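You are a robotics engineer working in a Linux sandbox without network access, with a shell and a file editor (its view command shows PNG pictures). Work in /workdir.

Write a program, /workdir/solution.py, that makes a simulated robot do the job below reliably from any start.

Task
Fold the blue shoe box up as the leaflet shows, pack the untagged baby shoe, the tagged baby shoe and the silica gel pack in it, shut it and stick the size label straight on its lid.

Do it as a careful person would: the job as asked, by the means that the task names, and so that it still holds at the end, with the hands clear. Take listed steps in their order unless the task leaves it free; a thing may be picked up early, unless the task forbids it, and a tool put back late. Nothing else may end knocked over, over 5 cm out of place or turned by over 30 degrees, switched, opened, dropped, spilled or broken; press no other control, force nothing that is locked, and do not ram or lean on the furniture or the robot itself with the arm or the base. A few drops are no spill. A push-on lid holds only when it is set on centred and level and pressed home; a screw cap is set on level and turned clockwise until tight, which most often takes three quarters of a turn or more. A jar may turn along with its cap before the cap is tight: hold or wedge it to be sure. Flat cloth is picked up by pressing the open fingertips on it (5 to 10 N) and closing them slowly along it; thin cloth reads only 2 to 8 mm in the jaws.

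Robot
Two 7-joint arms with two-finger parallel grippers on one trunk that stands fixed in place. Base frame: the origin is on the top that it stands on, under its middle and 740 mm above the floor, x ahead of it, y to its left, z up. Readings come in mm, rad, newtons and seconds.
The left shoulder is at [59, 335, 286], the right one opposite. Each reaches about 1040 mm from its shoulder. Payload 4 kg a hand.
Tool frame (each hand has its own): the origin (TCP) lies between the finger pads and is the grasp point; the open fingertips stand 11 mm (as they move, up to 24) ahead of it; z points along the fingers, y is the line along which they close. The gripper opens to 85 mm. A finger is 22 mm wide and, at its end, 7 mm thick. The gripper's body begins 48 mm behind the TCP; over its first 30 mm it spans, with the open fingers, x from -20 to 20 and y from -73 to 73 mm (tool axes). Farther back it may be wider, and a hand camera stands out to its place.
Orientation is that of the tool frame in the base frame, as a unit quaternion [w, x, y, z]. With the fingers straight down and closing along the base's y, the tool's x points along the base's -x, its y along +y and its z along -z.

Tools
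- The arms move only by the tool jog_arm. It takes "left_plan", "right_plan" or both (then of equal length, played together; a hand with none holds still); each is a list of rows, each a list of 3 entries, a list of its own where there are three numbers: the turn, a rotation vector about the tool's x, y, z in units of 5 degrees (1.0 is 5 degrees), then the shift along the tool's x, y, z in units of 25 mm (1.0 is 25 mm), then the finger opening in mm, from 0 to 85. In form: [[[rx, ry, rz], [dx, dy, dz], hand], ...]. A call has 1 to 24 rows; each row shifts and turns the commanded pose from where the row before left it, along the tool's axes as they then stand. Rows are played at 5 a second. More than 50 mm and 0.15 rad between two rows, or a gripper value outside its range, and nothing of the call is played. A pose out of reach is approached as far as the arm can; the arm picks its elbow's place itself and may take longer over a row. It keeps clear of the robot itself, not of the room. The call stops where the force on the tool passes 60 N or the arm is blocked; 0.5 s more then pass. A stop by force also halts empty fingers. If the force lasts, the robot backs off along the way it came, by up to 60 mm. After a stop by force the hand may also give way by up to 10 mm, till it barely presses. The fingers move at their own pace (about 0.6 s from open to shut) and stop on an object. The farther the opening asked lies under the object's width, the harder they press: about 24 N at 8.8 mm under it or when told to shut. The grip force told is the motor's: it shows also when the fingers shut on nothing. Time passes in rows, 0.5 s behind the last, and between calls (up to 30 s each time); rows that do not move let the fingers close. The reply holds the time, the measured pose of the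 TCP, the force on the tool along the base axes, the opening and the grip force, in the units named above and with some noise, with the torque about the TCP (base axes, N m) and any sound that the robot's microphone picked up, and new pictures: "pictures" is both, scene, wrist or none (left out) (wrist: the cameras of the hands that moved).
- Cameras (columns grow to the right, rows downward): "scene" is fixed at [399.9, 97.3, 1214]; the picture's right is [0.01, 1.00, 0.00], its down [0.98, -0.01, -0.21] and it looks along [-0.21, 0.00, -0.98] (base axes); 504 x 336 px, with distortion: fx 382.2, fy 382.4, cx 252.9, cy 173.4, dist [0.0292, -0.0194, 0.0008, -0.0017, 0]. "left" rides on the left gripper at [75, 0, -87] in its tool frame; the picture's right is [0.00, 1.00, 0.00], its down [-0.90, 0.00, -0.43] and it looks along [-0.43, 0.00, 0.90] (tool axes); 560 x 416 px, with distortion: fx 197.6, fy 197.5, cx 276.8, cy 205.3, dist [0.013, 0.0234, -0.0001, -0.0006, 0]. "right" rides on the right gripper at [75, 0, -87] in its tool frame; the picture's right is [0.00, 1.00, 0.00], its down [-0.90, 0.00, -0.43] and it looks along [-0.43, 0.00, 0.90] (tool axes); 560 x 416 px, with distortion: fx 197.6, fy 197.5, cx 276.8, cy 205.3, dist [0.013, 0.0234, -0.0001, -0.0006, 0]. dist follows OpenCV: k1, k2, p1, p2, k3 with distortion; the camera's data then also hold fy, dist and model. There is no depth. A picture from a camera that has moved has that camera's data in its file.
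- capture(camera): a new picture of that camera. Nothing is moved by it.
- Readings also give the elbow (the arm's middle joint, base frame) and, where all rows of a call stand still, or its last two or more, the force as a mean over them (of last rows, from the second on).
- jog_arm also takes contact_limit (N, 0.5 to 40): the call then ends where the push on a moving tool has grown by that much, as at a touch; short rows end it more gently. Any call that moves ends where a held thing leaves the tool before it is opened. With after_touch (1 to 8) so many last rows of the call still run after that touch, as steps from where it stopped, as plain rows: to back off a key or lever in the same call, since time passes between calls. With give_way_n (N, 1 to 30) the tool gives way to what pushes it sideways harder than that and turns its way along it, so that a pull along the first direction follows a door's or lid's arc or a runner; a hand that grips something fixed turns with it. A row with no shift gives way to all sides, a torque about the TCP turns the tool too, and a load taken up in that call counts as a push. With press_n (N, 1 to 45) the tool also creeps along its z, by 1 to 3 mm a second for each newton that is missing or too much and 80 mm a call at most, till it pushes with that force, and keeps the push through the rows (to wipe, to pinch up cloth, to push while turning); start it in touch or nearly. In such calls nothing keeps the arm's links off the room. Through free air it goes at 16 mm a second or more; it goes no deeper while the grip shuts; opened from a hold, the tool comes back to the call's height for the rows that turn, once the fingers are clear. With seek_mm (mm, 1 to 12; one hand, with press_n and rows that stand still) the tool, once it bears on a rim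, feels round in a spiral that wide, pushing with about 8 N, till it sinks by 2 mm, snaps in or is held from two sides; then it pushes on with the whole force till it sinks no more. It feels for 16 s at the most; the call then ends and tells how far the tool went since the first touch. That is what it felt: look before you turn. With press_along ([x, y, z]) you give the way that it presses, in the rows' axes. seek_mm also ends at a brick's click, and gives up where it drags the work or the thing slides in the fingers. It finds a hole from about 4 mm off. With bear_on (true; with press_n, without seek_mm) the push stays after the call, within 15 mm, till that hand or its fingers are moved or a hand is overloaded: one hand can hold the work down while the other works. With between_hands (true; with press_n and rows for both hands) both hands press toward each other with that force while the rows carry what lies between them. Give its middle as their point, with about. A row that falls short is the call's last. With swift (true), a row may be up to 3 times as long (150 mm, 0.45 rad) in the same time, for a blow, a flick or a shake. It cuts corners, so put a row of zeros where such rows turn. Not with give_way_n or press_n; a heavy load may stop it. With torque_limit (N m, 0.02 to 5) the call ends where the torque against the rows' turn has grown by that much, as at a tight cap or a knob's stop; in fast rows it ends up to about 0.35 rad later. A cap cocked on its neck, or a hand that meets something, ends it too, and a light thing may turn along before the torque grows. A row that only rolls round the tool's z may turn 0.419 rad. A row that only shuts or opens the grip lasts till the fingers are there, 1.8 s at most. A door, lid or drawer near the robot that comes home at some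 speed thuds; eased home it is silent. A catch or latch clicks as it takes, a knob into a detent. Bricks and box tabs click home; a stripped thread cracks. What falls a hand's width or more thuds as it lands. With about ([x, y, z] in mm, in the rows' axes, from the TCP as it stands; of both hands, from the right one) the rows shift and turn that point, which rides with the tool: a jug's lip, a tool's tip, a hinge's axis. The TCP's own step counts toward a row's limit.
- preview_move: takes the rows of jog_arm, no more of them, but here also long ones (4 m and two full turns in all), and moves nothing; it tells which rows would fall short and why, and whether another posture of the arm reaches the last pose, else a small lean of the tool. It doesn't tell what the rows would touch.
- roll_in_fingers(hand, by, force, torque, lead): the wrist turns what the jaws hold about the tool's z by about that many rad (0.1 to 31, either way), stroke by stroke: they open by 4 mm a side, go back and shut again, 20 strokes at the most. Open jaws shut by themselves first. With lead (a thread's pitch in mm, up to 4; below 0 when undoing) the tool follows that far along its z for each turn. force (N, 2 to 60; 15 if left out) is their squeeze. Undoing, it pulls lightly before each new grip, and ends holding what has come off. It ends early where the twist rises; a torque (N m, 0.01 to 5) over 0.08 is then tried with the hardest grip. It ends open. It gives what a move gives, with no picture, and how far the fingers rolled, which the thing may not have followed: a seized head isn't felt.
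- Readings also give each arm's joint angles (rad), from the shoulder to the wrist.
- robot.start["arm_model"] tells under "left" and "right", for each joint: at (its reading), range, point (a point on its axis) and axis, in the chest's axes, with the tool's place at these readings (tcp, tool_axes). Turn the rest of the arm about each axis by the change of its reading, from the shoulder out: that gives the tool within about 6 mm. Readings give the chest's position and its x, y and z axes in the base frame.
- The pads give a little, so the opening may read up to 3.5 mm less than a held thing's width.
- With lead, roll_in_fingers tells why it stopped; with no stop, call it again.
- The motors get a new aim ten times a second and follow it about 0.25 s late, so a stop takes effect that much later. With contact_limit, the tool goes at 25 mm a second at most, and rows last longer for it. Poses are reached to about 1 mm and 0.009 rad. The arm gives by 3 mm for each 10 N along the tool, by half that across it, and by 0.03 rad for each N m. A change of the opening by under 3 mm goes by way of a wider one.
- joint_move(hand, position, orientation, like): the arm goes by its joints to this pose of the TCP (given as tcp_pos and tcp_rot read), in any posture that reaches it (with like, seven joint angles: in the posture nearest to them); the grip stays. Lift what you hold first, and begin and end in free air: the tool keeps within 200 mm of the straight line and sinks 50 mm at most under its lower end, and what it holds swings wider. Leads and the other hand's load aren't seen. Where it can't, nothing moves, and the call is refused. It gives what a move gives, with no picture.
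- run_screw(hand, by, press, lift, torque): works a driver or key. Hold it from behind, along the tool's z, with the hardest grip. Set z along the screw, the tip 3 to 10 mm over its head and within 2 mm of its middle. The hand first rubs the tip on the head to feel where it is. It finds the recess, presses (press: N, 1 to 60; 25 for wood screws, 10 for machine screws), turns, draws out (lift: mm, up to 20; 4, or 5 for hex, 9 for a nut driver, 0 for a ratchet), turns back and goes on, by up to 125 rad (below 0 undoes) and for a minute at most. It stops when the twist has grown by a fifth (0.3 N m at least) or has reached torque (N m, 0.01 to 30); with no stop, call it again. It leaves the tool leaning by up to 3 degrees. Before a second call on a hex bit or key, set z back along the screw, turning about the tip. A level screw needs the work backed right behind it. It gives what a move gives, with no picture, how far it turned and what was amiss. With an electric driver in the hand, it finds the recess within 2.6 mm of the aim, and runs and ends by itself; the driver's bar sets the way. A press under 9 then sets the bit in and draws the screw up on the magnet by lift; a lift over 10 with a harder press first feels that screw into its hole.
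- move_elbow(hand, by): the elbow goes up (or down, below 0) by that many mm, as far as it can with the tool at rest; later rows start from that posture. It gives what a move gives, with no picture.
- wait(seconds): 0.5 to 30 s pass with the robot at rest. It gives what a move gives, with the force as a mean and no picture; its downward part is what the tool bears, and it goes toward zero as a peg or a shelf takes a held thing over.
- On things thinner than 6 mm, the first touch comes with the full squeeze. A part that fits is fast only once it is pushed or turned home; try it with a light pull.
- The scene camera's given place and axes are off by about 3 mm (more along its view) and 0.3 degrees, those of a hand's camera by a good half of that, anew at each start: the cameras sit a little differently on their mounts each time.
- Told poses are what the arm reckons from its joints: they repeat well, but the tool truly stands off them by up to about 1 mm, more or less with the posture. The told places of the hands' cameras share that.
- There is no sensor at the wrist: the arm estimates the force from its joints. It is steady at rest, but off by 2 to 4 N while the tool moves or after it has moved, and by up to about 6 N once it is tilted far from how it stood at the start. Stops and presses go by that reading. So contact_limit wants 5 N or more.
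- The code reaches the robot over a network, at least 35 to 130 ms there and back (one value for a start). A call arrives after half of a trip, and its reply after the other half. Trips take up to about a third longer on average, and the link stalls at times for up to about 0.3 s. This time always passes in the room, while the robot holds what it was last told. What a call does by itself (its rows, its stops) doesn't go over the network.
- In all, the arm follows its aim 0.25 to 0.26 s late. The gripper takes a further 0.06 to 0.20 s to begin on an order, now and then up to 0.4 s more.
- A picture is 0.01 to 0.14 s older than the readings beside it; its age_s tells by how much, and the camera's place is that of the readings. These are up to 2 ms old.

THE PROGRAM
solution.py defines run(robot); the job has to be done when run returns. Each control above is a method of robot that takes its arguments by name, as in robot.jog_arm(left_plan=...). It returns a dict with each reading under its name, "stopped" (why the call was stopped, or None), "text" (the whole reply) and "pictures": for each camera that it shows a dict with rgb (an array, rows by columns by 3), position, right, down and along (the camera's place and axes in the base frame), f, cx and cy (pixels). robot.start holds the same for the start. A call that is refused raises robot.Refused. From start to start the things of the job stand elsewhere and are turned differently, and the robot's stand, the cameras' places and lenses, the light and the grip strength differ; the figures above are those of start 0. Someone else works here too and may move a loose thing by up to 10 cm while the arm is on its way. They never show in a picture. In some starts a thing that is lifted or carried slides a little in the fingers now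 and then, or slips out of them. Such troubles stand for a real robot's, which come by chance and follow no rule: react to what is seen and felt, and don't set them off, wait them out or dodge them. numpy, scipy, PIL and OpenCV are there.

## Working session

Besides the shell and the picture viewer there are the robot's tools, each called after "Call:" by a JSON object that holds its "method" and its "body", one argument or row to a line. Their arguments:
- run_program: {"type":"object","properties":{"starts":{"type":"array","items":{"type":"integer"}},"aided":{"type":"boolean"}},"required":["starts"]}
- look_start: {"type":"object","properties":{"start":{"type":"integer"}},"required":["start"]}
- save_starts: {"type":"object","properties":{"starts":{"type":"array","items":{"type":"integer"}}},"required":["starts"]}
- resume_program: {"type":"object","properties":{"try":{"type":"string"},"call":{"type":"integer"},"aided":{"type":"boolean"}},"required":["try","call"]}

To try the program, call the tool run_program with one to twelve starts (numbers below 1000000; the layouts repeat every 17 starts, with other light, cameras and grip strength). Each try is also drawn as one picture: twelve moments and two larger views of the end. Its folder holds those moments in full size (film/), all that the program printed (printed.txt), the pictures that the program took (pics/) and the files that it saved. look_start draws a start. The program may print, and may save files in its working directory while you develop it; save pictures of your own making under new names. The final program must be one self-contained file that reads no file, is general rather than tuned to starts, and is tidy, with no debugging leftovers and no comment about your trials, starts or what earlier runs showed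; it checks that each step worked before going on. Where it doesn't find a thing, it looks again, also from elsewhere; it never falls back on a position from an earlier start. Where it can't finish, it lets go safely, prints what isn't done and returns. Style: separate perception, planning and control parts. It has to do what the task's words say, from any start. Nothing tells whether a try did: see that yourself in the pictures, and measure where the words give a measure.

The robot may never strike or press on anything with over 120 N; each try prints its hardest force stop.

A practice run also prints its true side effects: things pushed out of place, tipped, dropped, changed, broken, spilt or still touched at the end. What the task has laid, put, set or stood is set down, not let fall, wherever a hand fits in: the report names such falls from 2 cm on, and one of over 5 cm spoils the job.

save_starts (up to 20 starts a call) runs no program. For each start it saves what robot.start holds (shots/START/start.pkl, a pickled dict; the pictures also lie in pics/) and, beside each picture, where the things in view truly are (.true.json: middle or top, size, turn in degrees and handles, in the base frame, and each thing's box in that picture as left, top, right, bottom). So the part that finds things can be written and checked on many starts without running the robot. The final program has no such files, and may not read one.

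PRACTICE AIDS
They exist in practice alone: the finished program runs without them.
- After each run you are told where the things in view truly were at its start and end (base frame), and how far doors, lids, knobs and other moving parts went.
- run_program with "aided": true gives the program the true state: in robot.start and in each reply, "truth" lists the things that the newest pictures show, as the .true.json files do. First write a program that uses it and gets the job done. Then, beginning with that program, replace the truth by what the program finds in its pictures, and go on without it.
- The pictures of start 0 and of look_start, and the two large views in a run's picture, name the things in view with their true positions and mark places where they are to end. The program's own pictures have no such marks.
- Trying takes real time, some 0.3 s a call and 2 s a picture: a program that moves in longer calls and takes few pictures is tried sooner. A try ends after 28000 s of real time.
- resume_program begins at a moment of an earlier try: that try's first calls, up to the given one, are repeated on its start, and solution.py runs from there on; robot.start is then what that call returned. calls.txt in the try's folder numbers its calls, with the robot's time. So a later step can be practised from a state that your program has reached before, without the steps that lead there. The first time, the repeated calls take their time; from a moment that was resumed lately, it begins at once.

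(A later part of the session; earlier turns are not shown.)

```bash
cd /workdir; ls; wc -l p/*; cat build.py
```

```text
build.py
dev
geo.py
lay.py
mk.py
mock.py
mounts.pkl
mtest.py
p
pics
ptest.py
rp.py
runs
shots
show.sh
solution.py
src
start0
t1.py
t2.py
t3.py
tables.pkl
tools.py
top.py
v
  284 p/a_geometry.py
  295 p/b1_views.py
  135 p/b2_things.py
  140 p/c1_room.py
  248 p/c2_scripts.py
  119 p/c3_places.py
  197 p/c4_handling.py
  107 p/d1_arms.py
  143 p/d2_cell.py
   49 p/d3_crew.py
  355 p/e_job.py
 2072 total
import sys,os,base64,pickle,zlib,argparse
a=argparse.ArgumentParser(); a.add_argument('--final',action='store_true'); a.add_argument('--assist',action='store_true'); a.add_argument('--noretry',action='store_true')
a.add_argument('--run'); a.add_argument('--first',type=int,default=0); a.add_argument('--last',type=int,default=10); a.add_argument('--extra'); a.add_argument('--out',default='solution.py'); a=a.parse_args()
src=''.join(open('/workdir/p/'+f).read().strip('\n')+'\n\n\n' for f in sorted(os.listdir('/workdir/p')) if f.endswith('.py')).rstrip('\n')+'\n'
if not a.final:
    st=None
    if a.run:
        z=open(f'/workdir/runs/{a.run}/state{a.first}.z','rb').read(); st=base64.b64encode(z).decode(); print('resume',a.run,'call',pickle.loads(zlib.decompress(z))['n'])
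    src+=f'\nASSIST={a.assist}; RETRY={not a.noretry}; FIRST={a.first}; LAST={a.last}; STATE={st!r}\n'+open('/workdir/dev/addon.py').read()+(open(a.extra).read() if a.extra else '')
compile(src,'s','exec'); open('/workdir/'+a.out,'w').write(src); print(len(src.split('\n')),'lines')
```

```bash
cd /workdir; cat p/e_job.py
```

```text
# ======================================================================================
# The job
# ======================================================================================

def with_retries(step, cell, *arguments, free=HANDS, tries=3):
    """Do a step; when it goes wrong, take the free hands back and begin it again."""
    for left in reversed(range(tries)):
        try:
            return step(cell, *arguments)
        except Trouble:
            if not left:
                raise
            cell.let_go(free)


def expect_fold(angles, crease, least, what):
    if angles[crease] < least:
        raise Trouble(f'{what} did not stay folded')


def push_blank(cell, goal):
    """Press on the flat blank and slide it. It creeps under the fingers, so the hand watches it and goes on."""
    arms, cloud = cell.arms, box_cloud([{}])
    hand, press = pusher([cell.box] + slide_path(cell.box, goal, cloud, cell.room())[1], cell.room())
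    cell.travel_alone(hand, cell.box.way(press['start'][0]))
    cell.look_at_box(cameras=[hand])
    arms.move(cell.box, {hand: press['press']})
    for _ in range(5):
        path = slide_path(cell.box, goal, cloud, cell.room())[1]
        held = cell.box.inverse().way(arms.told[hand].paced(30))
        if cell.box.distance(goal) < 8 or norm(held.p - press['press'][-1].p) > 45:
            break
        arms.move(BASE, {hand: [frame.way(held) for frame in path]})
        cell.box = goal
        cell.look_at_box(cameras=[hand], slack=25)
    arms.move(BASE, {hand: [arms.told[hand].shifted((0, 0, 15), step=8), arms.told[hand].shifted((0, 0, 110))]})
    cell.view_box()
    cell.look_at_box()


def place_blank(cell):
    """Slide the flat blank to where both arms can fold it. Tells which side is to be folded first."""
    stretch, path = choose_place([first_stretch(side) for side in (1, -1)], cell.box, {}, cell.room())
    for _ in range(4):
        if not path or cell.box.distance(path[-1]) < 14:
            return stretch.side
        push_blank(cell, path[-1])
    raise Trouble('the flat box could not be slid into reach')


def fold_front_wall(cell, side):
    crew = Crew(cell, side, front_wall_script())
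    crew.approach(crew.script.edge.above(), crew.script.hold['start'][0])
    angles = cell.look_at_box({'front': range(0, 91, 10)})
    crew.hold('press')
    if angles['front'] < 15:
        crew.lift_edge()
    cell.look_at_box({'front': range(0, 91, 10)})
    crew.work('fold')
    cell.arms.wait(12)
    crew.work('leave')
    crew.hold('leave')
    expect_fold(cell.look_at_box({'front': range(30, 111, 10)}), 'front', 72, 'the front wall')


def fold_back_wall(cell, side):
    """Raise the back wall by its ear on this side, and keep hold of the ear."""
    crew, ear = Crew(cell, side, back_wall_script()), ('back ear', side)
    crew.approach(crew.script.edge.above(), crew.script.hold['start'][0])
    angles = cell.look_at_box({ear: range(0, 61, 10)})
    crew.hold('press')
    if angles[ear] < 15:
        crew.lift_edge()
    crew.work('pinch')
    crew.expect_card("the back wall's ear")
    crew.work('raise')
    crew.expect_card("the back wall's ear")
    crew.work('bear')
    crew.hold('leave')
    cell.folds.update({'back': 88, ear: 55})


def fold_ears(cell, side):
    front, back = ('front ear', side), ('back ear', side)
    crew = Crew(cell, side, ears_script(back_ear_out=cell.folds.get(back, 0) < 40))
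    crew.approach(crew.script.work['start'][0])
    cell.look_at_box()
    crew.work('back')
    cell.folds[back] = 85
    cell.look_at_box({back: range(0, 121, 10)})
    crew.work('front')
    cell.folds[front] = 55
    cell.look_at_box({front: range(0, 91, 10)})
    crew.work('squeeze', 'leave')
    cell.folds[front] = 80
    crew.approach(side_wall_script().edge.above())
    angles = cell.look_at_box({front: range(0, 121, 10), back: range(0, 121, 10)})
    for ear in (front, back):
        expect_fold(angles, ear, 50, 'an ear')


def raise_side_wall(cell, side):
    crew, outer, inner = Crew(cell, side, side_wall_script()), ('outer', side), ('inner', side)
    crew.approach(crew.script.edge.above())
    crew.lift_edge()
    crew.work('pinch')
    crew.expect_card('the side panel')
    crew.work('raise', 'let go')
    cell.folds.update({outer: 50, ('top', side): 30, inner: 30})
    expect_fold(cell.look_at_box({outer: range(0, 91, 10), inner: range(0, 91, 10)}), outer, 25, 'the side panel')


def latch_side_wall(cell, side):
    """Roll the inner wall in over the ears and press the wall down until its tabs click into the floor."""
    crew, arms = Crew(cell, side, side_wall_script()), cell.arms
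    clicks = arms.clicks
    for runs in (('tip in', 'straddle', 'roll'), ('flatten',)):
        crew.work(*runs)
        if norm(arms.force(crew.worker)) > 28:
            raise Trouble('the inner wall jammed')
    crew.move(latch_press(13.5, 16))
    for width in (9, 8.2, 9.7, 8.6, 10.3, 7.6) * 2:
        if arms.clicks > clicks:
            crew.move(latch_press(10.5, 11))
            cell.folds.update(side_folded(side))
            return
        crew.move(latch_press(width, 11))
    raise Trouble('the tabs of a side wall did not click home')


def fold_side(cell, side):
    worker = [hand_on(cell.box, side)]
    for step in (fold_ears, raise_side_wall):
        with_retries(step, cell, side, free=worker)
    latch_side_wall(cell, side)


def slide_box(cell, side, stretches):
    """Slide the box by the finished wall that the hand on this side holds. Tells the stretch chosen."""
    stretch, path = choose_place(stretches, cell.box, cell.folds, cell.room())
    if path:
        hand, held = hand_on(cell.box, side), on_side(side, wall_grip(58, 0, 0))
        cell.travel({other(hand): lookout(other(hand), PARKED)})
        cell.arms.move(BASE, {hand: [frame.way(held) for frame in path]})
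        cell.box = path[-1]
    return stretch


def change_hold(cell, side):
    """The hand that folded this side takes the wall, and the other hand lets go of its ear."""
    crew, ear = Crew(cell, -side, back_wall_script()), ('back ear', -side)
    wall_hand = Crew(cell, side, None)
    wall_hand.move([wall_grip(40, 14, rows=2), wall_grip(58, 14, 0, rows=2), wall_grip(58, 0, 0, rows=3)])
    wall_hand.expect_card('the side wall', limits=(7.5, 12))
    crew.work('leave')
    cell.folds.update({**WALLS_UP, ear: 55})
    cell.look_at_box({ear: range(20, 91, 10)})
    slide_box(cell, side, [second_stretch(-side)])
    wall_hand.move([wall_grip(55, 0, 0, rows=2)])


def finish_folding(cell, side):
    """The hands let go of the box after the one on this side has slid it. Tells which side shuts the lid."""
    cell.folds.update(OPEN_BOX)
    crew = Crew(cell, side, None)
    Crew(cell, -side, None).move([wall_grip(36, 14, rows=2), wall_grip(60, 14, rows=2), wall_grip(60, 30, rows=2), wall_grip(140, 30)])
    crew.move([wall_grip(58, 0, 0, rows=2)])
    cell.look_at_box()
    stretch = slide_box(cell, side, [last_stretch(each) for each in (1, -1)])
    crew.move([wall_grip(58, 30, 0, rows=3), wall_grip(140, 30, 0)])
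    cell.view_box()
    cell.look_at_box()
    return stretch.side


def pack(cell, name, toes, row):
    arms = cell.arms
    for _ in range(4):
        before = cell.things[name]
        grasp = choose_grasp(name, before, toes, row, cell.box, cell.around(name))
        cell.travel_alone(grasp.hand, before.way(grasp.above()._replace(width=85)))
        if not cell.recognise(name, cell.eyes.view(grasp.hand), before):
            cell.search(name)
        if before.distance(cell.things[name]) < 20:
            break
    else:
        raise Trouble(f'the {name} did not keep still')
    hand, frame = grasp.hand, cell.things[name]
    arms.move(frame, {hand: [grasp.above()._replace(rows=2), *grasp.take(), grasp.shut.shifted((0, 0, 30), step=15)]}, carrying=True)
    expect_held(arms, name, grasp)
    solids = cell.around(name) + TABLE_TOP + hand_solids(arms.told[other(hand)])
    arms.play({hand: carry(hand, arms.told[hand], arms.roll(hand), cell.box.way(grasp.over_slot(105)), cell.box, solids,
                           load_spheres(name, grasp.shut))}, carrying=True)
    expect_held(arms, name, grasp)
    cell.look_at_box(cameras=[hand])
    arms.move(cell.box, {hand: [grasp.over_slot(88, step=15)]}, carrying=True)
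    arms.move(cell.box, {hand: [grasp.over_slot(4, step=12)]}, touch=10, carrying=True)
    level = arms.measured(hand).p[2] - grasp.shut.p[2]
    arms.move(cell.box, {hand: grasp.leave(level)})
    del cell.things[name]
    cell.packed[name] = grasp.slot


def expect_held(arms, name, grasp):
    width = arms.width(grasp.hand)
    if not (grasp.shut.width + 2 < width < grasp.shut.width + 10 if name == GEL else 4 < width < 14):
        raise Slipped(f'the {name} is not in the fingers')


def fold_flap(cell, side):
    crew = Crew(cell, side, flap_script())
    crew.approach(crew.script.work['start'][0], crew.script.hold['start'][0])
    cell.look_at_box()
    crew.hold('pinch')
    crew.work('pinch')
    crew.expect_card("the lid's flap")
    crew.work('fold', 'leave')
    crew.hold('leave')
    cell.folds['flap'] = 55


def shut_lid(cell, side):
    """Both hands fold the wings and lower the lid; the hand on this side then tucks in the flap."""
    arms, script = cell.arms, wing_script()
    wings = [Crew(cell, each, script) for each in (side, -side)]

    def both(*names):
        arms.move(cell.box, {crew.worker: [on_side(crew.side, way) for name in names for way in script.work[name]] for crew in wings})

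    cell.travel({crew.worker: cell.box.way(on_side(crew.side, script.work['start'][0])) for crew in wings})
    cell.look_at_box({'flap': range(0, 91, 10)})
    both('pinch')
    for crew in wings:
        crew.expect_card('a wing of the lid')
    both('fold', 'lower')
    wings[0].work('leave')
    lid = Crew(cell, side, lid_script())
    lid.work('start', 'take')
    wings[1].work('leave', 'away')
    lid.work('fold', 'lower', 'push', 'leave')
    cell.folds.update(SHUT_BOX)
    cell.packed.clear()
    cell.look_at_box()
    lid.work('press')
    cell.view_box()
    expect_fold(cell.look_at_box({'lid': range(40, 96, 5)}), 'lid', 87, 'the lid')


def peel_label(cell):
    """Take the label by its free edge and pull it off the feeder, gently enough to leave the feeder standing."""
    arms = cell.arms
    for _ in range(4):
        before = cell.things[LABEL]
        plan = choose_labelling(before, cell.box, cell.around(LABEL))
        cell.travel_alone(plan.hand, before.way(plan.above()._replace(width=85)))
        if not cell.recognise(LABEL, cell.eyes.view(plan.hand), before):
            cell.search(LABEL)
        if before.distance(cell.things[LABEL]) < 20:
            break
    else:
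        raise Trouble('the label feeder did not keep still')
    hand, frame = plan.hand, cell.things[LABEL]
    arms.move(frame, {hand: [plan.above()._replace(rows=3), *plan.take()]})
    z = 92
    arms.move(frame, {hand: [plan.peeled(z)]})
    for _ in range(90):
        arms.wait(1)
        pull = -arms.force(hand)[2]
        if pull < 6.5:
            z += min(6, (8 - pull) / 2)
            arms.move(frame, {hand: [plan.peeled(z)]})
        if z > 150:
            arms.move(frame, {hand: [plan.upper_finger(-20, 175)]})
            return plan
    raise Trouble('the label did not come off the feeder')


def stick_label(cell, plan):
    arms, hand, presser = cell.arms, plan.hand, other(plan.hand)
    dabbing = choose_dabbing(plan, cell.box, cell.around())
    cell.travel({presser: cell.box.frame(plan.place).way(dabbing.above()._replace(width=85))})
    cell.look_at_box(cameras=[presser])
    frame = cell.box.frame(plan.place)
    cell.travel({hand: frame.way(plan.over_lid(110))})
    cell.eyes.views(HANDS)
    arms.move(frame, {hand: [plan.over_lid(82), *plan.lay()]})
    cell.eyes.views(HANDS)
    arms.move(frame, {presser: [dabbing.above()._replace(rows=3), *dabbing.pin()]})
    arms.move(frame, {hand: plan.leave()})
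    cell.travel({hand: lookout(hand, PARKED)})
    arms.move(frame, {presser: dabbing.dabs()})
    cell.view_box()
    cell.look_at_box()


class Job:
    """The steps in their order."""

    def __init__(self, robot):
        self.robot, self.cell = robot, Cell(robot)
        self.side = self.lid_side = self.toes = self.rows = None

    def steps(self):
        return [('find the things', self.find), ('put the blank in reach', self.place),
                ('fold up the front and back walls', self.long_walls), ('fold the first side wall', self.first_side),
                ('fold the second side wall', self.second_side), ('set the box ready for packing', self.make_ready),
                *((f'pack the {name}', lambda name=name: self.pack(name)) for name in (UNTAGGED, TAGGED, GEL)),
                ('shut the box', self.shut), ('stick the label on', self.label)]

    def find(self):
        self.cell.survey(self.robot.start['pictures'])

    def place(self):
        self.side = with_retries(place_blank, self.cell)

    def long_walls(self):
        with_retries(fold_front_wall, self.cell, self.side)
        with_retries(fold_back_wall, self.cell, -self.side)

    def first_side(self):
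        fold_side(self.cell, self.side)

    def second_side(self):
        change_hold(self.cell, self.side)
        fold_side(self.cell, -self.side)

    def make_ready(self):
        self.lid_side = finish_folding(self.cell, self.side)
        self.toes, self.rows = choose_packing(self.cell.things, self.cell.box, self.cell.around)

    def pack(self, name):
        with_retries(pack, self.cell, name, self.toes, self.rows[name], tries=5)

    def shut(self):
        with_retries(fold_flap, self.cell, -self.lid_side)
        shut_lid(self.cell, self.lid_side)

    def label(self):
        stick_label(self.cell, with_retries(peel_label, self.cell))
        self.cell.travel({hand: lookout(hand, PARKED) for hand in HANDS})


def run(robot):
    job = Job(robot)
    steps = job.steps()
    for number, (_, step) in enumerate(steps):
        try:
            step()
        except (Trouble, robot.Refused) as trouble:
            job.cell.let_go()
            print(f'Stopped: {trouble}. Not done: {"; ".join(name for name, _ in steps[number:])}.')
            return
    print('The box is folded, packed, shut and labelled.')
```

```bash
cd /workdir; cat p/a_geometry.py
```

```text
"""Fold the shoe box, pack two baby shoes and a silica gel pack in it, shut it and label it.

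Parts: geometry and models, perception, planning, control, and the job itself.
Lengths are in mm, angles in degrees, forces in N.

The box's frame has its origin in the middle of the floor panel; u runs along the box, v toward the
lid. A side of the box is +1 or -1, the sign of u.
"""
import copy
import itertools
import math
import re
from typing import NamedTuple

import cv2
import numpy as np
from scipy import ndimage
from scipy.spatial import ConvexHull
from scipy.spatial.transform import Rotation

# ======================================================================================
# Geometry and models
# ======================================================================================

HANDS = ('left', 'right')
SHOULDER = {'left': np.array([59., 335., 286.]), 'right': np.array([59., -335., 286.])}
UPPER_ARM, FOREARM, WRIST_TO_TCP = 420.8, 314.4, 309.5
STAND_RODS = [(np.array(one, float), np.array(two, float), radius) for one, two, radius in (
    ((60, 330, 0), (60, 330, 300), 48), ((60, -330, 0), (60, -330, 300), 48),
    ((0, 0, 0), (0, 0, 40), 50), ((0, 0, 100), (-125, 0, 600), 25))]
FRONT, BACK = -90, 90                      # azimuths in the box's frame


class Trouble(Exception):
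    """A step did not work."""


class Slipped(Trouble):
    """A carried thing has left the fingers."""


def vec(*values):
    return np.array(values, float)


def sin(angle):
    return math.sin(math.radians(angle))


def cos(angle):
    return math.cos(math.radians(angle))


def wrap(angle):
    return (angle + 180) % 360 - 180


def norm(vectors):
    return np.linalg.norm(vectors, axis=-1)


def other(hand):
    return 'left' if hand == 'right' else 'right'


def outward(side):
    """The azimuth that points away from the box on this side."""
    return 90 - 90 * side


def spin(angle):
    return np.array([[cos(angle), -sin(angle), 0], [sin(angle), cos(angle), 0], [0, 0, 1]])


def lean(azimuth, angle):
    """The turn that tips the top of an upright thing toward the azimuth."""
    tip_over = np.array([[cos(angle), 0, sin(angle)], [0, 1, 0], [-sin(angle), 0, cos(angle)]])
    return spin(azimuth) @ tip_over @ spin(-azimuth)


def down(camera):
    """The tool's orientation with the fingers straight down and its camera toward this azimuth."""
    return spin(camera + 180) @ np.diag([-1., 1., -1.])


def fingertip(width):
    """How far the fingertips stand ahead of the TCP at this opening."""
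    return 11.2 + 0.963 * (math.sqrt(56.7 ** 2 - (width / 2 - 5.5) ** 2) - 43)


class Way(NamedTuple):
    """A waypoint: pose of the TCP and opening, reached in at least `rows` rows of at most `step` mm."""
    p: np.ndarray
    R: np.ndarray
    width: float
    step: float = 45
    rows: int = 1

    def opened(self, width, rows=3):
        return Way(self.p, self.R, width, self.step, rows)

    def drawn_back(self, distance, step=45):
        return Way(self.p - self.R[:, 2] * distance, self.R, self.width, step)

    def shifted(self, shift, step=45):
        return Way(self.p + np.asarray(shift, float), self.R, self.width, step)

    def paced(self, step):
        return self._replace(step=step)


def tcp_at(point, R, width, **pace):
    return Way(vec(*point), R, width, **pace)


def tips_at(point, R, width, finger=0, **pace):
    """Put the point between the fingertips, or on the pad of one finger (+1, -1: the tool's y)."""
    return Way(vec(*point) - R @ vec(0, finger * width / 2, fingertip(width)), R, width, **pace)


class Frame(NamedTuple):
    """Where a thing stands on the table."""
    x: float
    y: float
    yaw: float

    @property
    def origin(self):
        return vec(self.x, self.y, 0)

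    def place(self, points):
        return np.asarray(points, float) @ spin(self.yaw).T + self.origin

    def local(self, points):
        return (np.asarray(points, float) - self.origin) @ spin(self.yaw)

    def way(self, way):
        return way._replace(p=self.place(way.p), R=spin(self.yaw) @ way.R)

    def frame(self, inner):
        return Frame(*self.place(inner.origin)[:2], wrap(self.yaw + inner.yaw))

    def inverse(self):
        return Frame(*self.local(np.zeros(3))[:2], -self.yaw)

    def toward(self, goal, share):
        return Frame(self.x + (goal.x - self.x) * share, self.y + (goal.y - self.y) * share,
                     self.yaw + wrap(goal.yaw - self.yaw) * share)

    def distance(self, goal):
        """About how far the ends of the box move between the two."""
        return math.hypot(goal.x - self.x, goal.y - self.y) + 2.5 * abs(wrap(goal.yaw - self.yaw))


BASE = Frame(0, 0, 0)


def _box_panels():
    """name: (parent, a point on its crease, direction away from the crease, outline when flat)."""
    def band(near, far, half):
        return [(half, near), (half, far), (-half, far), (-half, near)]

    panels = {
        'floor': (None, None, None, band(-66.5, 66.5, 108)),
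        'front': ('floor', (0, -66.5), FRONT, band(-66.5, -141.5, 105)),
        'back': ('floor', (0, 66.5), BACK, band(66.5, 142, 105)),
        'lid': ('back', (0, 142), BACK, band(142, 271, 97)),
        'flap': ('lid', (0, 271), BACK, band(271, 340.3, 93)),
    }
    ear = [(105, 69), (168, 69), (168, 123), (143, 137.5), (105, 139.5)]
    for side in (1, -1):
        for name, parent, crease, outline in (
                ('front ear', 'front', 105, [(u, -v) for u, v in ear]),
                ('back ear', 'back', 105, ear),
                ('wing', 'lid', 97, [(97, 143), (130, 156), (146, 173), (164, 199), (164, 242), (97, 266)]),
                ('outer', 'floor', 108, [(108, -68), (183, -68), (183, 68), (108, 68)]),
                ('top', ('outer', side), 183, [(183, -65), (190, -65), (190, 65), (183, 65)]),
                ('inner', ('top', side), 190, [(190, -63.5), (264, -61), (264, 61), (190, 63.5)])):
            panels[name, side] = (parent, (crease * side, 0), outward(side), [(u * side, v) for u, v in outline])
    return panels


PANELS = _box_panels()
CARD = 3.


def panel_poses(folds):
    """Turn and shift of each panel from its flat place, for these crease angles."""
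    poses = {'floor': (np.eye(3), np.zeros(3))}
    for name, (parent, crease, azimuth, _) in PANELS.items():
        if parent is not None:
            turn, crease = lean(azimuth, -folds.get(name, 0)), vec(*crease, CARD / 2)
            R, shift = poses[parent]
            poses[name] = (R @ turn, R @ (crease - turn @ crease) + shift)
    return poses


def panel_outlines(folds, level=CARD / 2):
    """The outline of each panel in the box's frame, at this level within the card."""
    return {name: np.array([(u, v, level) for u, v in PANELS[name][3]]) @ R.T + shift
            for name, (R, shift) in panel_poses(folds).items()}


def side_folded(side):
    return {(name, side): 90 for name in ('front ear', 'back ear', 'outer', 'top', 'inner')}


WALLS_UP = {'front': 86, 'back': 85}
OPEN_BOX = {'front': 88, 'back': 85, **side_folded(1), **side_folded(-1)}
SHUT_BOX = {**OPEN_BOX, 'front': 89, 'back': 88, 'lid': 93, 'flap': 87, ('wing', 1): 89, ('wing', -1): 89}

UNTAGGED, TAGGED, GEL, LABEL = 'untagged shoe', 'tagged shoe', 'silica gel pack', 'size label'
SHOE_SIZE, GEL_SIZE, FEEDER_SIZE = (54, 135, 62), (40, 30, 25), (120, 118, 75)
LABEL_SIZE, LABEL_HEIGHT = (102, 92), 75
FEEDER_BEHIND = 37                          # the feeder's middle lies this far behind the label's


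def thing_blocks(name):
    """Middle and size of the blocks that a thing fills, in its own frame."""
    if name == LABEL:
        return [((0, FEEDER_BEHIND, FEEDER_SIZE[2] / 2), FEEDER_SIZE), ((0, 0, LABEL_HEIGHT), (*LABEL_SIZE, 4))]
    size = GEL_SIZE if name == GEL else SHOE_SIZE
    return [((0, 0, size[2] / 2), size)]


def hand_spheres(width):
    """Middles (tool frame) and radii of spheres that cover a hand and its wrist."""
    half, tip = width / 2, fingertip(width)
    spheres = [(0, 0, -72, 28), (0, 0, -112, 42), (0, 0, -155, 47), (0, 0, -205, 47), (0, 0, -255, 47),
               (0, 0, -WRIST_TO_TCP, 55), (82, 0, -97, 27), (-40, 0, -102, 24)]
    for s in (1, -1):
        spheres += [(0, s * (half + 3), tip - 10, 11), (0, s * (half + 5), tip - 28, 12),
                    (0, s * (half + 16), tip - 48, 17), (0, s * (44 + half / 4), -62, 20), (58, s * 22, -155, 29)]
    spheres = np.array(spheres, float)
    return spheres[:, :3], spheres[:, 3]


def hand_cloud(ways):
    """The spheres of a hand at all these waypoints."""
    middles, radii = [], []
    for way in ways:
        middle, radius = hand_spheres(way.width)
        middles.append(middle @ way.R.T + way.p)
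        radii.append(radius)
    return np.vstack(middles), np.concatenate(radii)


def arm_posture(hand, p, R):
    """Wrist distance from the shoulder, least bend of the wrist, and roll of the last joint.

    Works on stacks of poses. The roll is 0 where the camera faces the way the forearm points.
    """
    z = R[..., 2]
    wrist = p - WRIST_TO_TCP * z - SHOULDER[hand]
    distance = norm(wrist)
    along = wrist / distance[..., None]
    cone = np.arccos(np.clip((FOREARM ** 2 + distance ** 2 - UPPER_ARM ** 2) / (2 * FOREARM * distance), -1, 1))
    bend = np.degrees(np.arccos(np.clip((along * z).sum(-1), -1, 1)) - cone)
    up = vec(0, 0, 1) - along * along[..., 2:]
    forearm = along * np.cos(cone)[..., None] - up / norm(up)[..., None] * np.sin(cone)[..., None]
    roll = np.degrees(np.arctan2((forearm * R[..., 1]).sum(-1), (forearm * R[..., 0]).sum(-1)))
    return distance, bend, roll


def reach_margin(hand, p, R):
    """Roughly how many mm the poses lie inside what the arm reaches."""
    distance, bend, _ = arm_posture(hand, p, R)
    return np.minimum(np.minimum(distance - 255, 712 - distance), 4 * (110 - bend))


def straight(start, goal):
    """Waypoints, one to a row, on the straight way between two."""
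    turn = Rotation.from_matrix(start.R.T @ goal.R).as_rotvec()
    rows = max(goal.rows, math.ceil(norm(goal.p - start.p) / goal.step), math.ceil(norm(turn) / 0.14))
    return [Way(start.p + (goal.p - start.p) * share, start.R @ Rotation.from_rotvec(turn * share).as_matrix(),
                goal.width) for share in np.arange(1, rows + 1) / rows]


def in_rows(start, ways):
    rows = []
    for way in ways:
        rows += straight(rows[-1] if rows else start, way)
    return rows
```

```bash
cd /workdir; cat p/c2_scripts.py
```

```text
# ======================================================================================
# Planning: the moves that fold the box
#
# All are given in the box's frame, for a working hand on its +u side and a holding hand that comes
# from the other side; `on_side` mirrors them.
# ======================================================================================

OUT, IN = 0, 180                            # azimuths on the working hand's side
UPRIGHT = down(FRONT)
WALL_MIDDLE = 104.5                         # u of a finished side wall


def on_side(side, way):
    return way if side > 0 else way._replace(p=way.p * (-1, 1, 1), R=way.R * np.outer((-1, 1, 1), (1, -1, 1)))


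class Script(NamedTuple):
    """Named runs of waypoints for the two hands, and the edge that the working hand lifts first."""
    work: dict
    hold: dict = {}
    edge: object = None

    def ways(self):
        """All waypoints of the working hand and of the holding hand."""
        return sum(self.work.values(), self.edge.ways() if self.edge else []), sum(self.hold.values(), [])


class Crease:
    """Places measured outward from a crease; the jaws close across it.

    A flat panel is lifted by pushing the outer finger against its free edge and swinging it up by
    friction. It springs back part of the way, which leaves room for the finger to run under it.
    """

    def __init__(self, point, azimuth, length, camera):
        self.point, self.azimuth, self.length, self.R = vec(*point, 0), azimuth, length, down(camera)
        self.out = spin(azimuth)[:, 0]
        self.outer = 1 if self.R[:, 1] @ self.out > 0 else -1

    def finger(self, out, z, tilt, width=55, which=1, **pace):
        """The tip of the outer finger (which = 1) or the inner one (-1) at this place."""
        return tips_at(self.point + self.out * out + (0, 0, z), lean(self.azimuth, tilt) @ self.R, width,
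                       which * self.outer, **pace)

    def jaws(self, out, z, width, tilt=0, **pace):
        return tcp_at(self.point + self.out * out + (0, 0, z), lean(self.azimuth, tilt) @ self.R, width, **pace)

    def above(self):
        return self.finger(self.length + 9, 120, 6)

    def beside(self, level=0):
        return [self.finger(self.length + 9, 15, 6), self.finger(self.length + 9, level, 6, step=6)]

    def against(self, out, level):
        return self.finger(out, level, 6, step=5)

    def arc(self, edge, squeeze, level=0):
        """Swing up the edge that was felt at `edge`, pressed in by `squeeze`."""
        angles = (1.5, 3.5, 6, 10, 15, 21, 28, 35, 42, 50, 58)[:11 if self.length > 76 else 10]
        radii = self.length - np.interp(angles, [0, 12, 40, 70], [squeeze, squeeze + 1.5, squeeze + 1.5, 5])
        ways = [self.finger(edge - self.length + radius * cos(angle), radius * sin(angle) + level + 0.7, 6)
                for angle, radius in zip(angles, radii)]
        off, angle = self.length + 16, angles[-1] - 5
        return ways + [self.finger(off * cos(angle), off * sin(angle), 10), self.finger(self.length + 9, 45, 20)]

    def ramp(self):
        """Run the outer finger under the lifted panel and stand it up between the jaws."""
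        scale = self.length / 75
        return [self.finger(self.length + 1, 6, 20, step=20), self.finger(self.length - 11, 7, 20),
                self.finger(43.5 * scale, 25 * scale, 20, step=12), self.finger(23.5 * scale, 38 * scale, 15, step=15),
                self.finger(9.5, 42 * scale, 5)]

    def ways(self):
        return [self.above()] + self.beside() + self.arc(self.length, 5)


def pressing(point, R, width=0, depth=3):
    """Fingertips that come down on the flat card, and leave it again."""
    over, near = tips_at((*point, 110), R, width), tips_at((*point, 14), R, width)
    return {'start': [over], 'press': [near, tips_at((*point, -depth), R, width, step=6)],
            'leave': [near.paced(8), over]}


def wall_grip(z, width, v=-5, **pace):
    return tcp_at((min(WALL_MIDDLE, 109.8 - width / 2), v, z), UPRIGHT, width, **pace)


def front_wall_script():
    """The wall is folded far over and held there, so that it springs back to about upright."""
    wall = Crease((80, -66.5), FRONT, 75, OUT)

    def over(angle):
        return wall.finger(60 * cos(angle) + 1.5 * sin(angle), 1.5 + 60 * sin(angle) - 1.5 * cos(angle), 0)

    return Script({'fold': [wall.finger(83, 45, 20), *wall.ramp(), wall.finger(-10, 58, 0, step=15),
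                            *map(over, (110, 120, 130, 136, 142, 148, 154))],
                   'leave': [*map(over, (140, 125, 110, 95)), wall.jaws(0, 64, 40, rows=2), wall.jaws(0, 125, 40)]},
                  pressing((-22, 20), lean(IN, 15) @ lean(BACK, 6) @ UPRIGHT, depth=5),
                  Crease((45, -66.5), FRONT, 75, OUT))


def back_wall_script():
    """The wall is raised by its ear, which the hand then keeps to hold the box."""
    ear = Crease((105, 97), OUT, 63, BACK)

    def held(wall, fold, rise=0):
        turn = lean(FRONT, wall) @ lean(OUT, 90 - fold)
        return tips_at(vec(105, 66.5, 1.5 + rise) + turn @ (0, 6, 36), turn @ lean(BACK, 50) @ down(BACK), 0)

    loose = held(88, 55, 3).opened(24)
    return Script({'pinch': [*ear.ramp(), ear.jaws(0, 56, 20, rows=2), held(0, 90).opened(20, 1), held(0, 90).opened(0)],
                   'raise': [*(held(wall, 90) for wall in (3, 7, 12, 18, 25, 33, 41, 48)),
                             *map(held, (55, 62, 68, 74, 79, 85, 90), (85, 78, 71, 64, 58, 55, 55))],
                   'bear': [held(90, 55, -9).paced(4)],
                   'leave': [held(88, 55, 3).paced(4), *(held(88, fold, 3) for fold in (75, 100, 80, 60)),
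                             loose, loose.drawn_back(110), tips_at((200, -20, 130), lean(OUT, 15) @ UPRIGHT, 0)]},
                  pressing((-50, 28), lean(FRONT, 15) @ UPRIGHT), ear)


def ears_script(back_ear_out):
    """Both ears of a side are pushed far in, so that they stay across the end of the floor."""
    def tips(u, v, z, out, forward, **pace):
        return tips_at((u, v, z), lean(FRONT, forward) @ lean(OUT, out) @ UPRIGHT, 0, **pace)

    def behind_ear(angle, z=16, radius=42, gap=15):
        return tips(105 + radius * cos(angle) + gap * sin(angle), -67.5 + radius * sin(angle) - gap * cos(angle), z,
                    25, -8 * max(0, angle - 60) / 90)

    def astride(u, v, width, z=46, **pace):
        """The jaws astride the front wall, the outer finger at (u, v)."""
        return Crease((u, 0), FRONT, 0, OUT).finger(-v, z, 0, width, **pace)

    if back_ear_out:
        behind = [(200, 0, 110, 30, 0), (195, 45, 40, 47, 0), (195, 92, 24, 47, 0), (158, 90, 22, 47, 0),
                  (157, 70, 22, 47, 0), (155, 50, 22, 47, 0), (148, 32, 22, 45, 8), (132, 20, 24, 35, 14),
                  (112, 16, 28, 25, 18), (90, 20, 32, 20, 22)]
    else:
        behind = [(190, 5, 110, 15, 20), (170, 38, 26, 15, 20), (150, 30, 24, 15, 20), (132, 20, 24, 15, 20),
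                  (112, 16, 28, 15, 20), (90, 20, 32, 15, 22)]
    return Script({
        'start': [tips(*behind[0])],
        'back': [*(tips(*place) for place in behind[1:]), tips(74, 32, 36, 15, 24), tips(66, 44, 38, 15, 25),
                 tips(65, 47, 38, 15, 25, rows=5), tips(80, 15, 45, 15, 22), tips(90, 0, 95, 15, 15),
                 tips(170, -70, 120, 20, 0), behind_ear(-40, 110, 50, 30)],
        'front': [behind_ear(-40, 16, 50, 30), *map(behind_ear, (*range(-30, 121, 15), 105, 90, 75, 60)),
                  behind_ear(60, 100, gap=28), astride(165, -84, 58, 110)],
        'squeeze': [astride(165, -84, 58), astride(108, -84, 58, step=12), astride(106, -68.5, 45, rows=2),
                    astride(72, -68.5, 45, step=12), astride(72, -68.5, 30), astride(72, -68.5, 16, rows=4)],
        'leave': [astride(72, -68.5, 30), astride(72, -68.5, 45, rows=2), astride(104, -68.5, 45, step=12),
                  astride(130, -78, 54, step=12), astride(134, -78, 54, 120)]})


def side_wall_script():
    """The side panel is raised by its inner wall, which is then rolled in over the ears and squeezed flat."""
    inner, middle = Crease((186.5, -5), OUT, 79, FRONT), Crease((0, -5), OUT, 0, FRONT)

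    def carried(angle, width=0, **pace):
        tilt, grip = 10 * (angle - 20) / 68, 56 - 3 * (angle - 20) / 68
        return middle.jaws(108 + 81.8 * cos(angle + 1) - grip * sin(tilt), 1.5 + 81.8 * sin(angle + 1) + grip * cos(tilt),
                           width, -tilt, **pace)

    def pushing(u, z, tilt, width, **pace):
        return middle.finger(u, z, tilt, width, which=-1, **pace)

    return Script({
        'pinch': [inner.finger(80, 6, 20, step=20), inner.finger(67, 7, 20), inner.finger(45, 30, 20, step=12),
                  inner.finger(22, 52, 15, step=15), inner.finger(3, 62, 5), carried(20, 20, rows=2), carried(20, rows=3)],
        'raise': [*map(carried, (28, 36, 45, 54, 63, 72, 80, 86, 89, 89, 89))],
        'let go': [carried(89, 40, rows=2), inner.jaws(-60, 135, 60), inner.jaws(-30, 130, 60), inner.jaws(0, 120, 60),
                   inner.jaws(10, 175, 60), inner.jaws(70, 170, 0, 15)],
        'tip in': [pushing(235, 95, 15, 0), pushing(175, 95, 15, 0, step=20), pushing(135, 105, 15, 0, step=15),
                   pushing(105, 110, 12, 0, step=15), pushing(84, 104, 8, 0, step=12), pushing(70, 92, 0, 0, step=12),
                   pushing(66, 82, -8, 0, rows=3)],
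        'straddle': [*(pushing(66, 82, -8, width) for width in range(6, 73, 6)), pushing(66, 80, 0, 72),
                     pushing(66, 78, 8, 72)],
        'roll': [pushing(*place) for place in ((66, 78, 12, 62), (66, 77, 12, 53), (66, 76, 12, 45), (66, 72, 10, 44),
                                               (66, 66, 8, 44), (67, 60, 6, 43))],
        'flatten': [pushing(*place) for place in ((69, 54, 4, 41), (72, 48, 2, 38), (76, 43, 0, 34), (80, 39, 0, 30),
                                                  (85, 36, 0, 25), (90, 34, 0, 20), (95, 33, 0, 15))]},
        edge=Crease((186.5, 20), OUT, 79, FRONT))


def latch_press(width, depth):
    """With the jaws set to this width, press the wall's top down with the palm, and come up again."""
    return [wall_grip(36, 13.5, rows=2), wall_grip(36, width, rows=3), wall_grip(depth, width, step=8),
            wall_grip(depth, width, rows=2), wall_grip(36, width, rows=2)]


LID_CREASE = vec(0, 66.5 + 75.5 * cos(85), 1.5 + 75.5 * sin(85))     # with the back wall at 85 degrees
LID_OPEN = -5                               # the lid's lean toward the front, from the vertical


def flap_script():
    """The lid's flap is pinched at its corner and folded far over."""
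    def held(fold, width=0, **pace):
        turn = lean(FRONT, LID_OPEN + fold)
        corner = LID_CREASE + lean(FRONT, LID_OPEN) @ (0, 0, 129) + turn @ (60, 0, 36)
        return tips_at(corner, turn @ lean(OUT, 45) @ down(OUT), 0, **pace)._replace(width=width)

    def wall(z, width, **pace):
        return tips_at((-WALL_MIDDLE, -25 - (z - 45) * 0.36, z), lean(FRONT, 20) @ UPRIGHT, width, **pace)

    return Script({'start': [held(0, 50).drawn_back(90)], 'pinch': [held(0, 50, step=20), held(0, rows=3)],
                   'fold': [*map(held, (*range(8, 105, 8), *[108] * 6))],
                   'leave': [*map(held, (96, 84, 72, 60)), held(58, 30, rows=3), held(58, 30).drawn_back(80)]},
                  {'start': [wall(120, 30)], 'pinch': [wall(45, 30, step=20), wall(45, 0, rows=3)],
                   'leave': [wall(45, 30, rows=3), wall(120, 30)]})


def wing_script():
    """A wing is folded in and carries the lid forward until it dips inside the side wall."""
    def held(lid, fold, width=0, **pace):
        tip = lean(FRONT, lid)
        turn = tip @ spin(-fold)
        return tips_at(LID_CREASE + tip @ (97, 0, 0) + turn @ (54, 0, 72), turn @ lean(OUT, 22) @ down(OUT), 0,
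                       **pace)._replace(width=width)

    loose = held(40, 92, 20, rows=3)
    aside = loose.drawn_back(55).shifted((70, 0, 30))
    return Script({'start': [held(LID_OPEN, 0, 40).drawn_back(70)],
                   'pinch': [held(LID_OPEN, 0, 40, step=20), held(LID_OPEN, 0, rows=4)],
                   'fold': [held(LID_OPEN, fold) for fold in (*range(7, 92, 7), 97, 97)],
                   'lower': [held(lid, np.interp(lid, [30, 42], [96, 92])) for lid in (3, 10, 17, 24, 30, 35, 40)],
                   'leave': [loose, loose.drawn_back(45), aside._replace(R=lean(FRONT, 40) @ spin(-92) @ lean(OUT, 5) @ down(OUT))],
                   'away': [tips_at((230, -90, 220), lean(FRONT, 20) @ UPRIGHT, 85)]})


def lid_script():
    """One finger on the lid and one on the flap fold the flap under; the lid is lowered so and pushed shut."""
    def astride(lid, fold, width=None, tilt=None, **pace):
        crease = Crease((20, 0), BACK, 0, OUT)
        _, v, z = LID_CREASE + lean(FRONT, lid) @ (0, 1.5, 129 - 47)
        return crease.finger(v, z, 90 - lid - fold / 2 if tilt is None else -tilt,
                             94 * cos(fold / 2) + 3 * sin(fold / 2) if width is None else width, **pace)

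    def on_lid(z, **pace):
        return tips_at((0, -45, z), UPRIGHT, 85, **pace)

    return Script({'start': [tips_at((170, -40, 290), lean(FRONT, 10) @ down(-20), 85), astride(41, 57, 85).drawn_back(70)],
                   'take': [astride(41, 57, 85).drawn_back(1, step=15)],
                   'fold': [*(astride(42, fold) for fold in (62, 68, 75, 82, 90)),
                            *(astride(44, fold) for fold in (98, 106, 113, 120, 125, 125))],
                   'lower': [astride(lid, 125) for lid in (48, 52, 55, 58, 61)],
                   'push': [astride(62, 0, 60, 28, rows=2), astride(64, 0, 75, 24, rows=2), astride(66, 0, 85, 20, rows=2),
                            *(astride(lid, 0, 85, 16) for lid in (70, 75, 80, 84, 88, 90, 92, 92))],
                   'leave': [astride(90, 0, 85, 16).drawn_back(60), on_lid(140)],
                   'press': [on_lid(84), on_lid(72, step=4), on_lid(72, rows=8), on_lid(100, step=10), on_lid(160)]})
```

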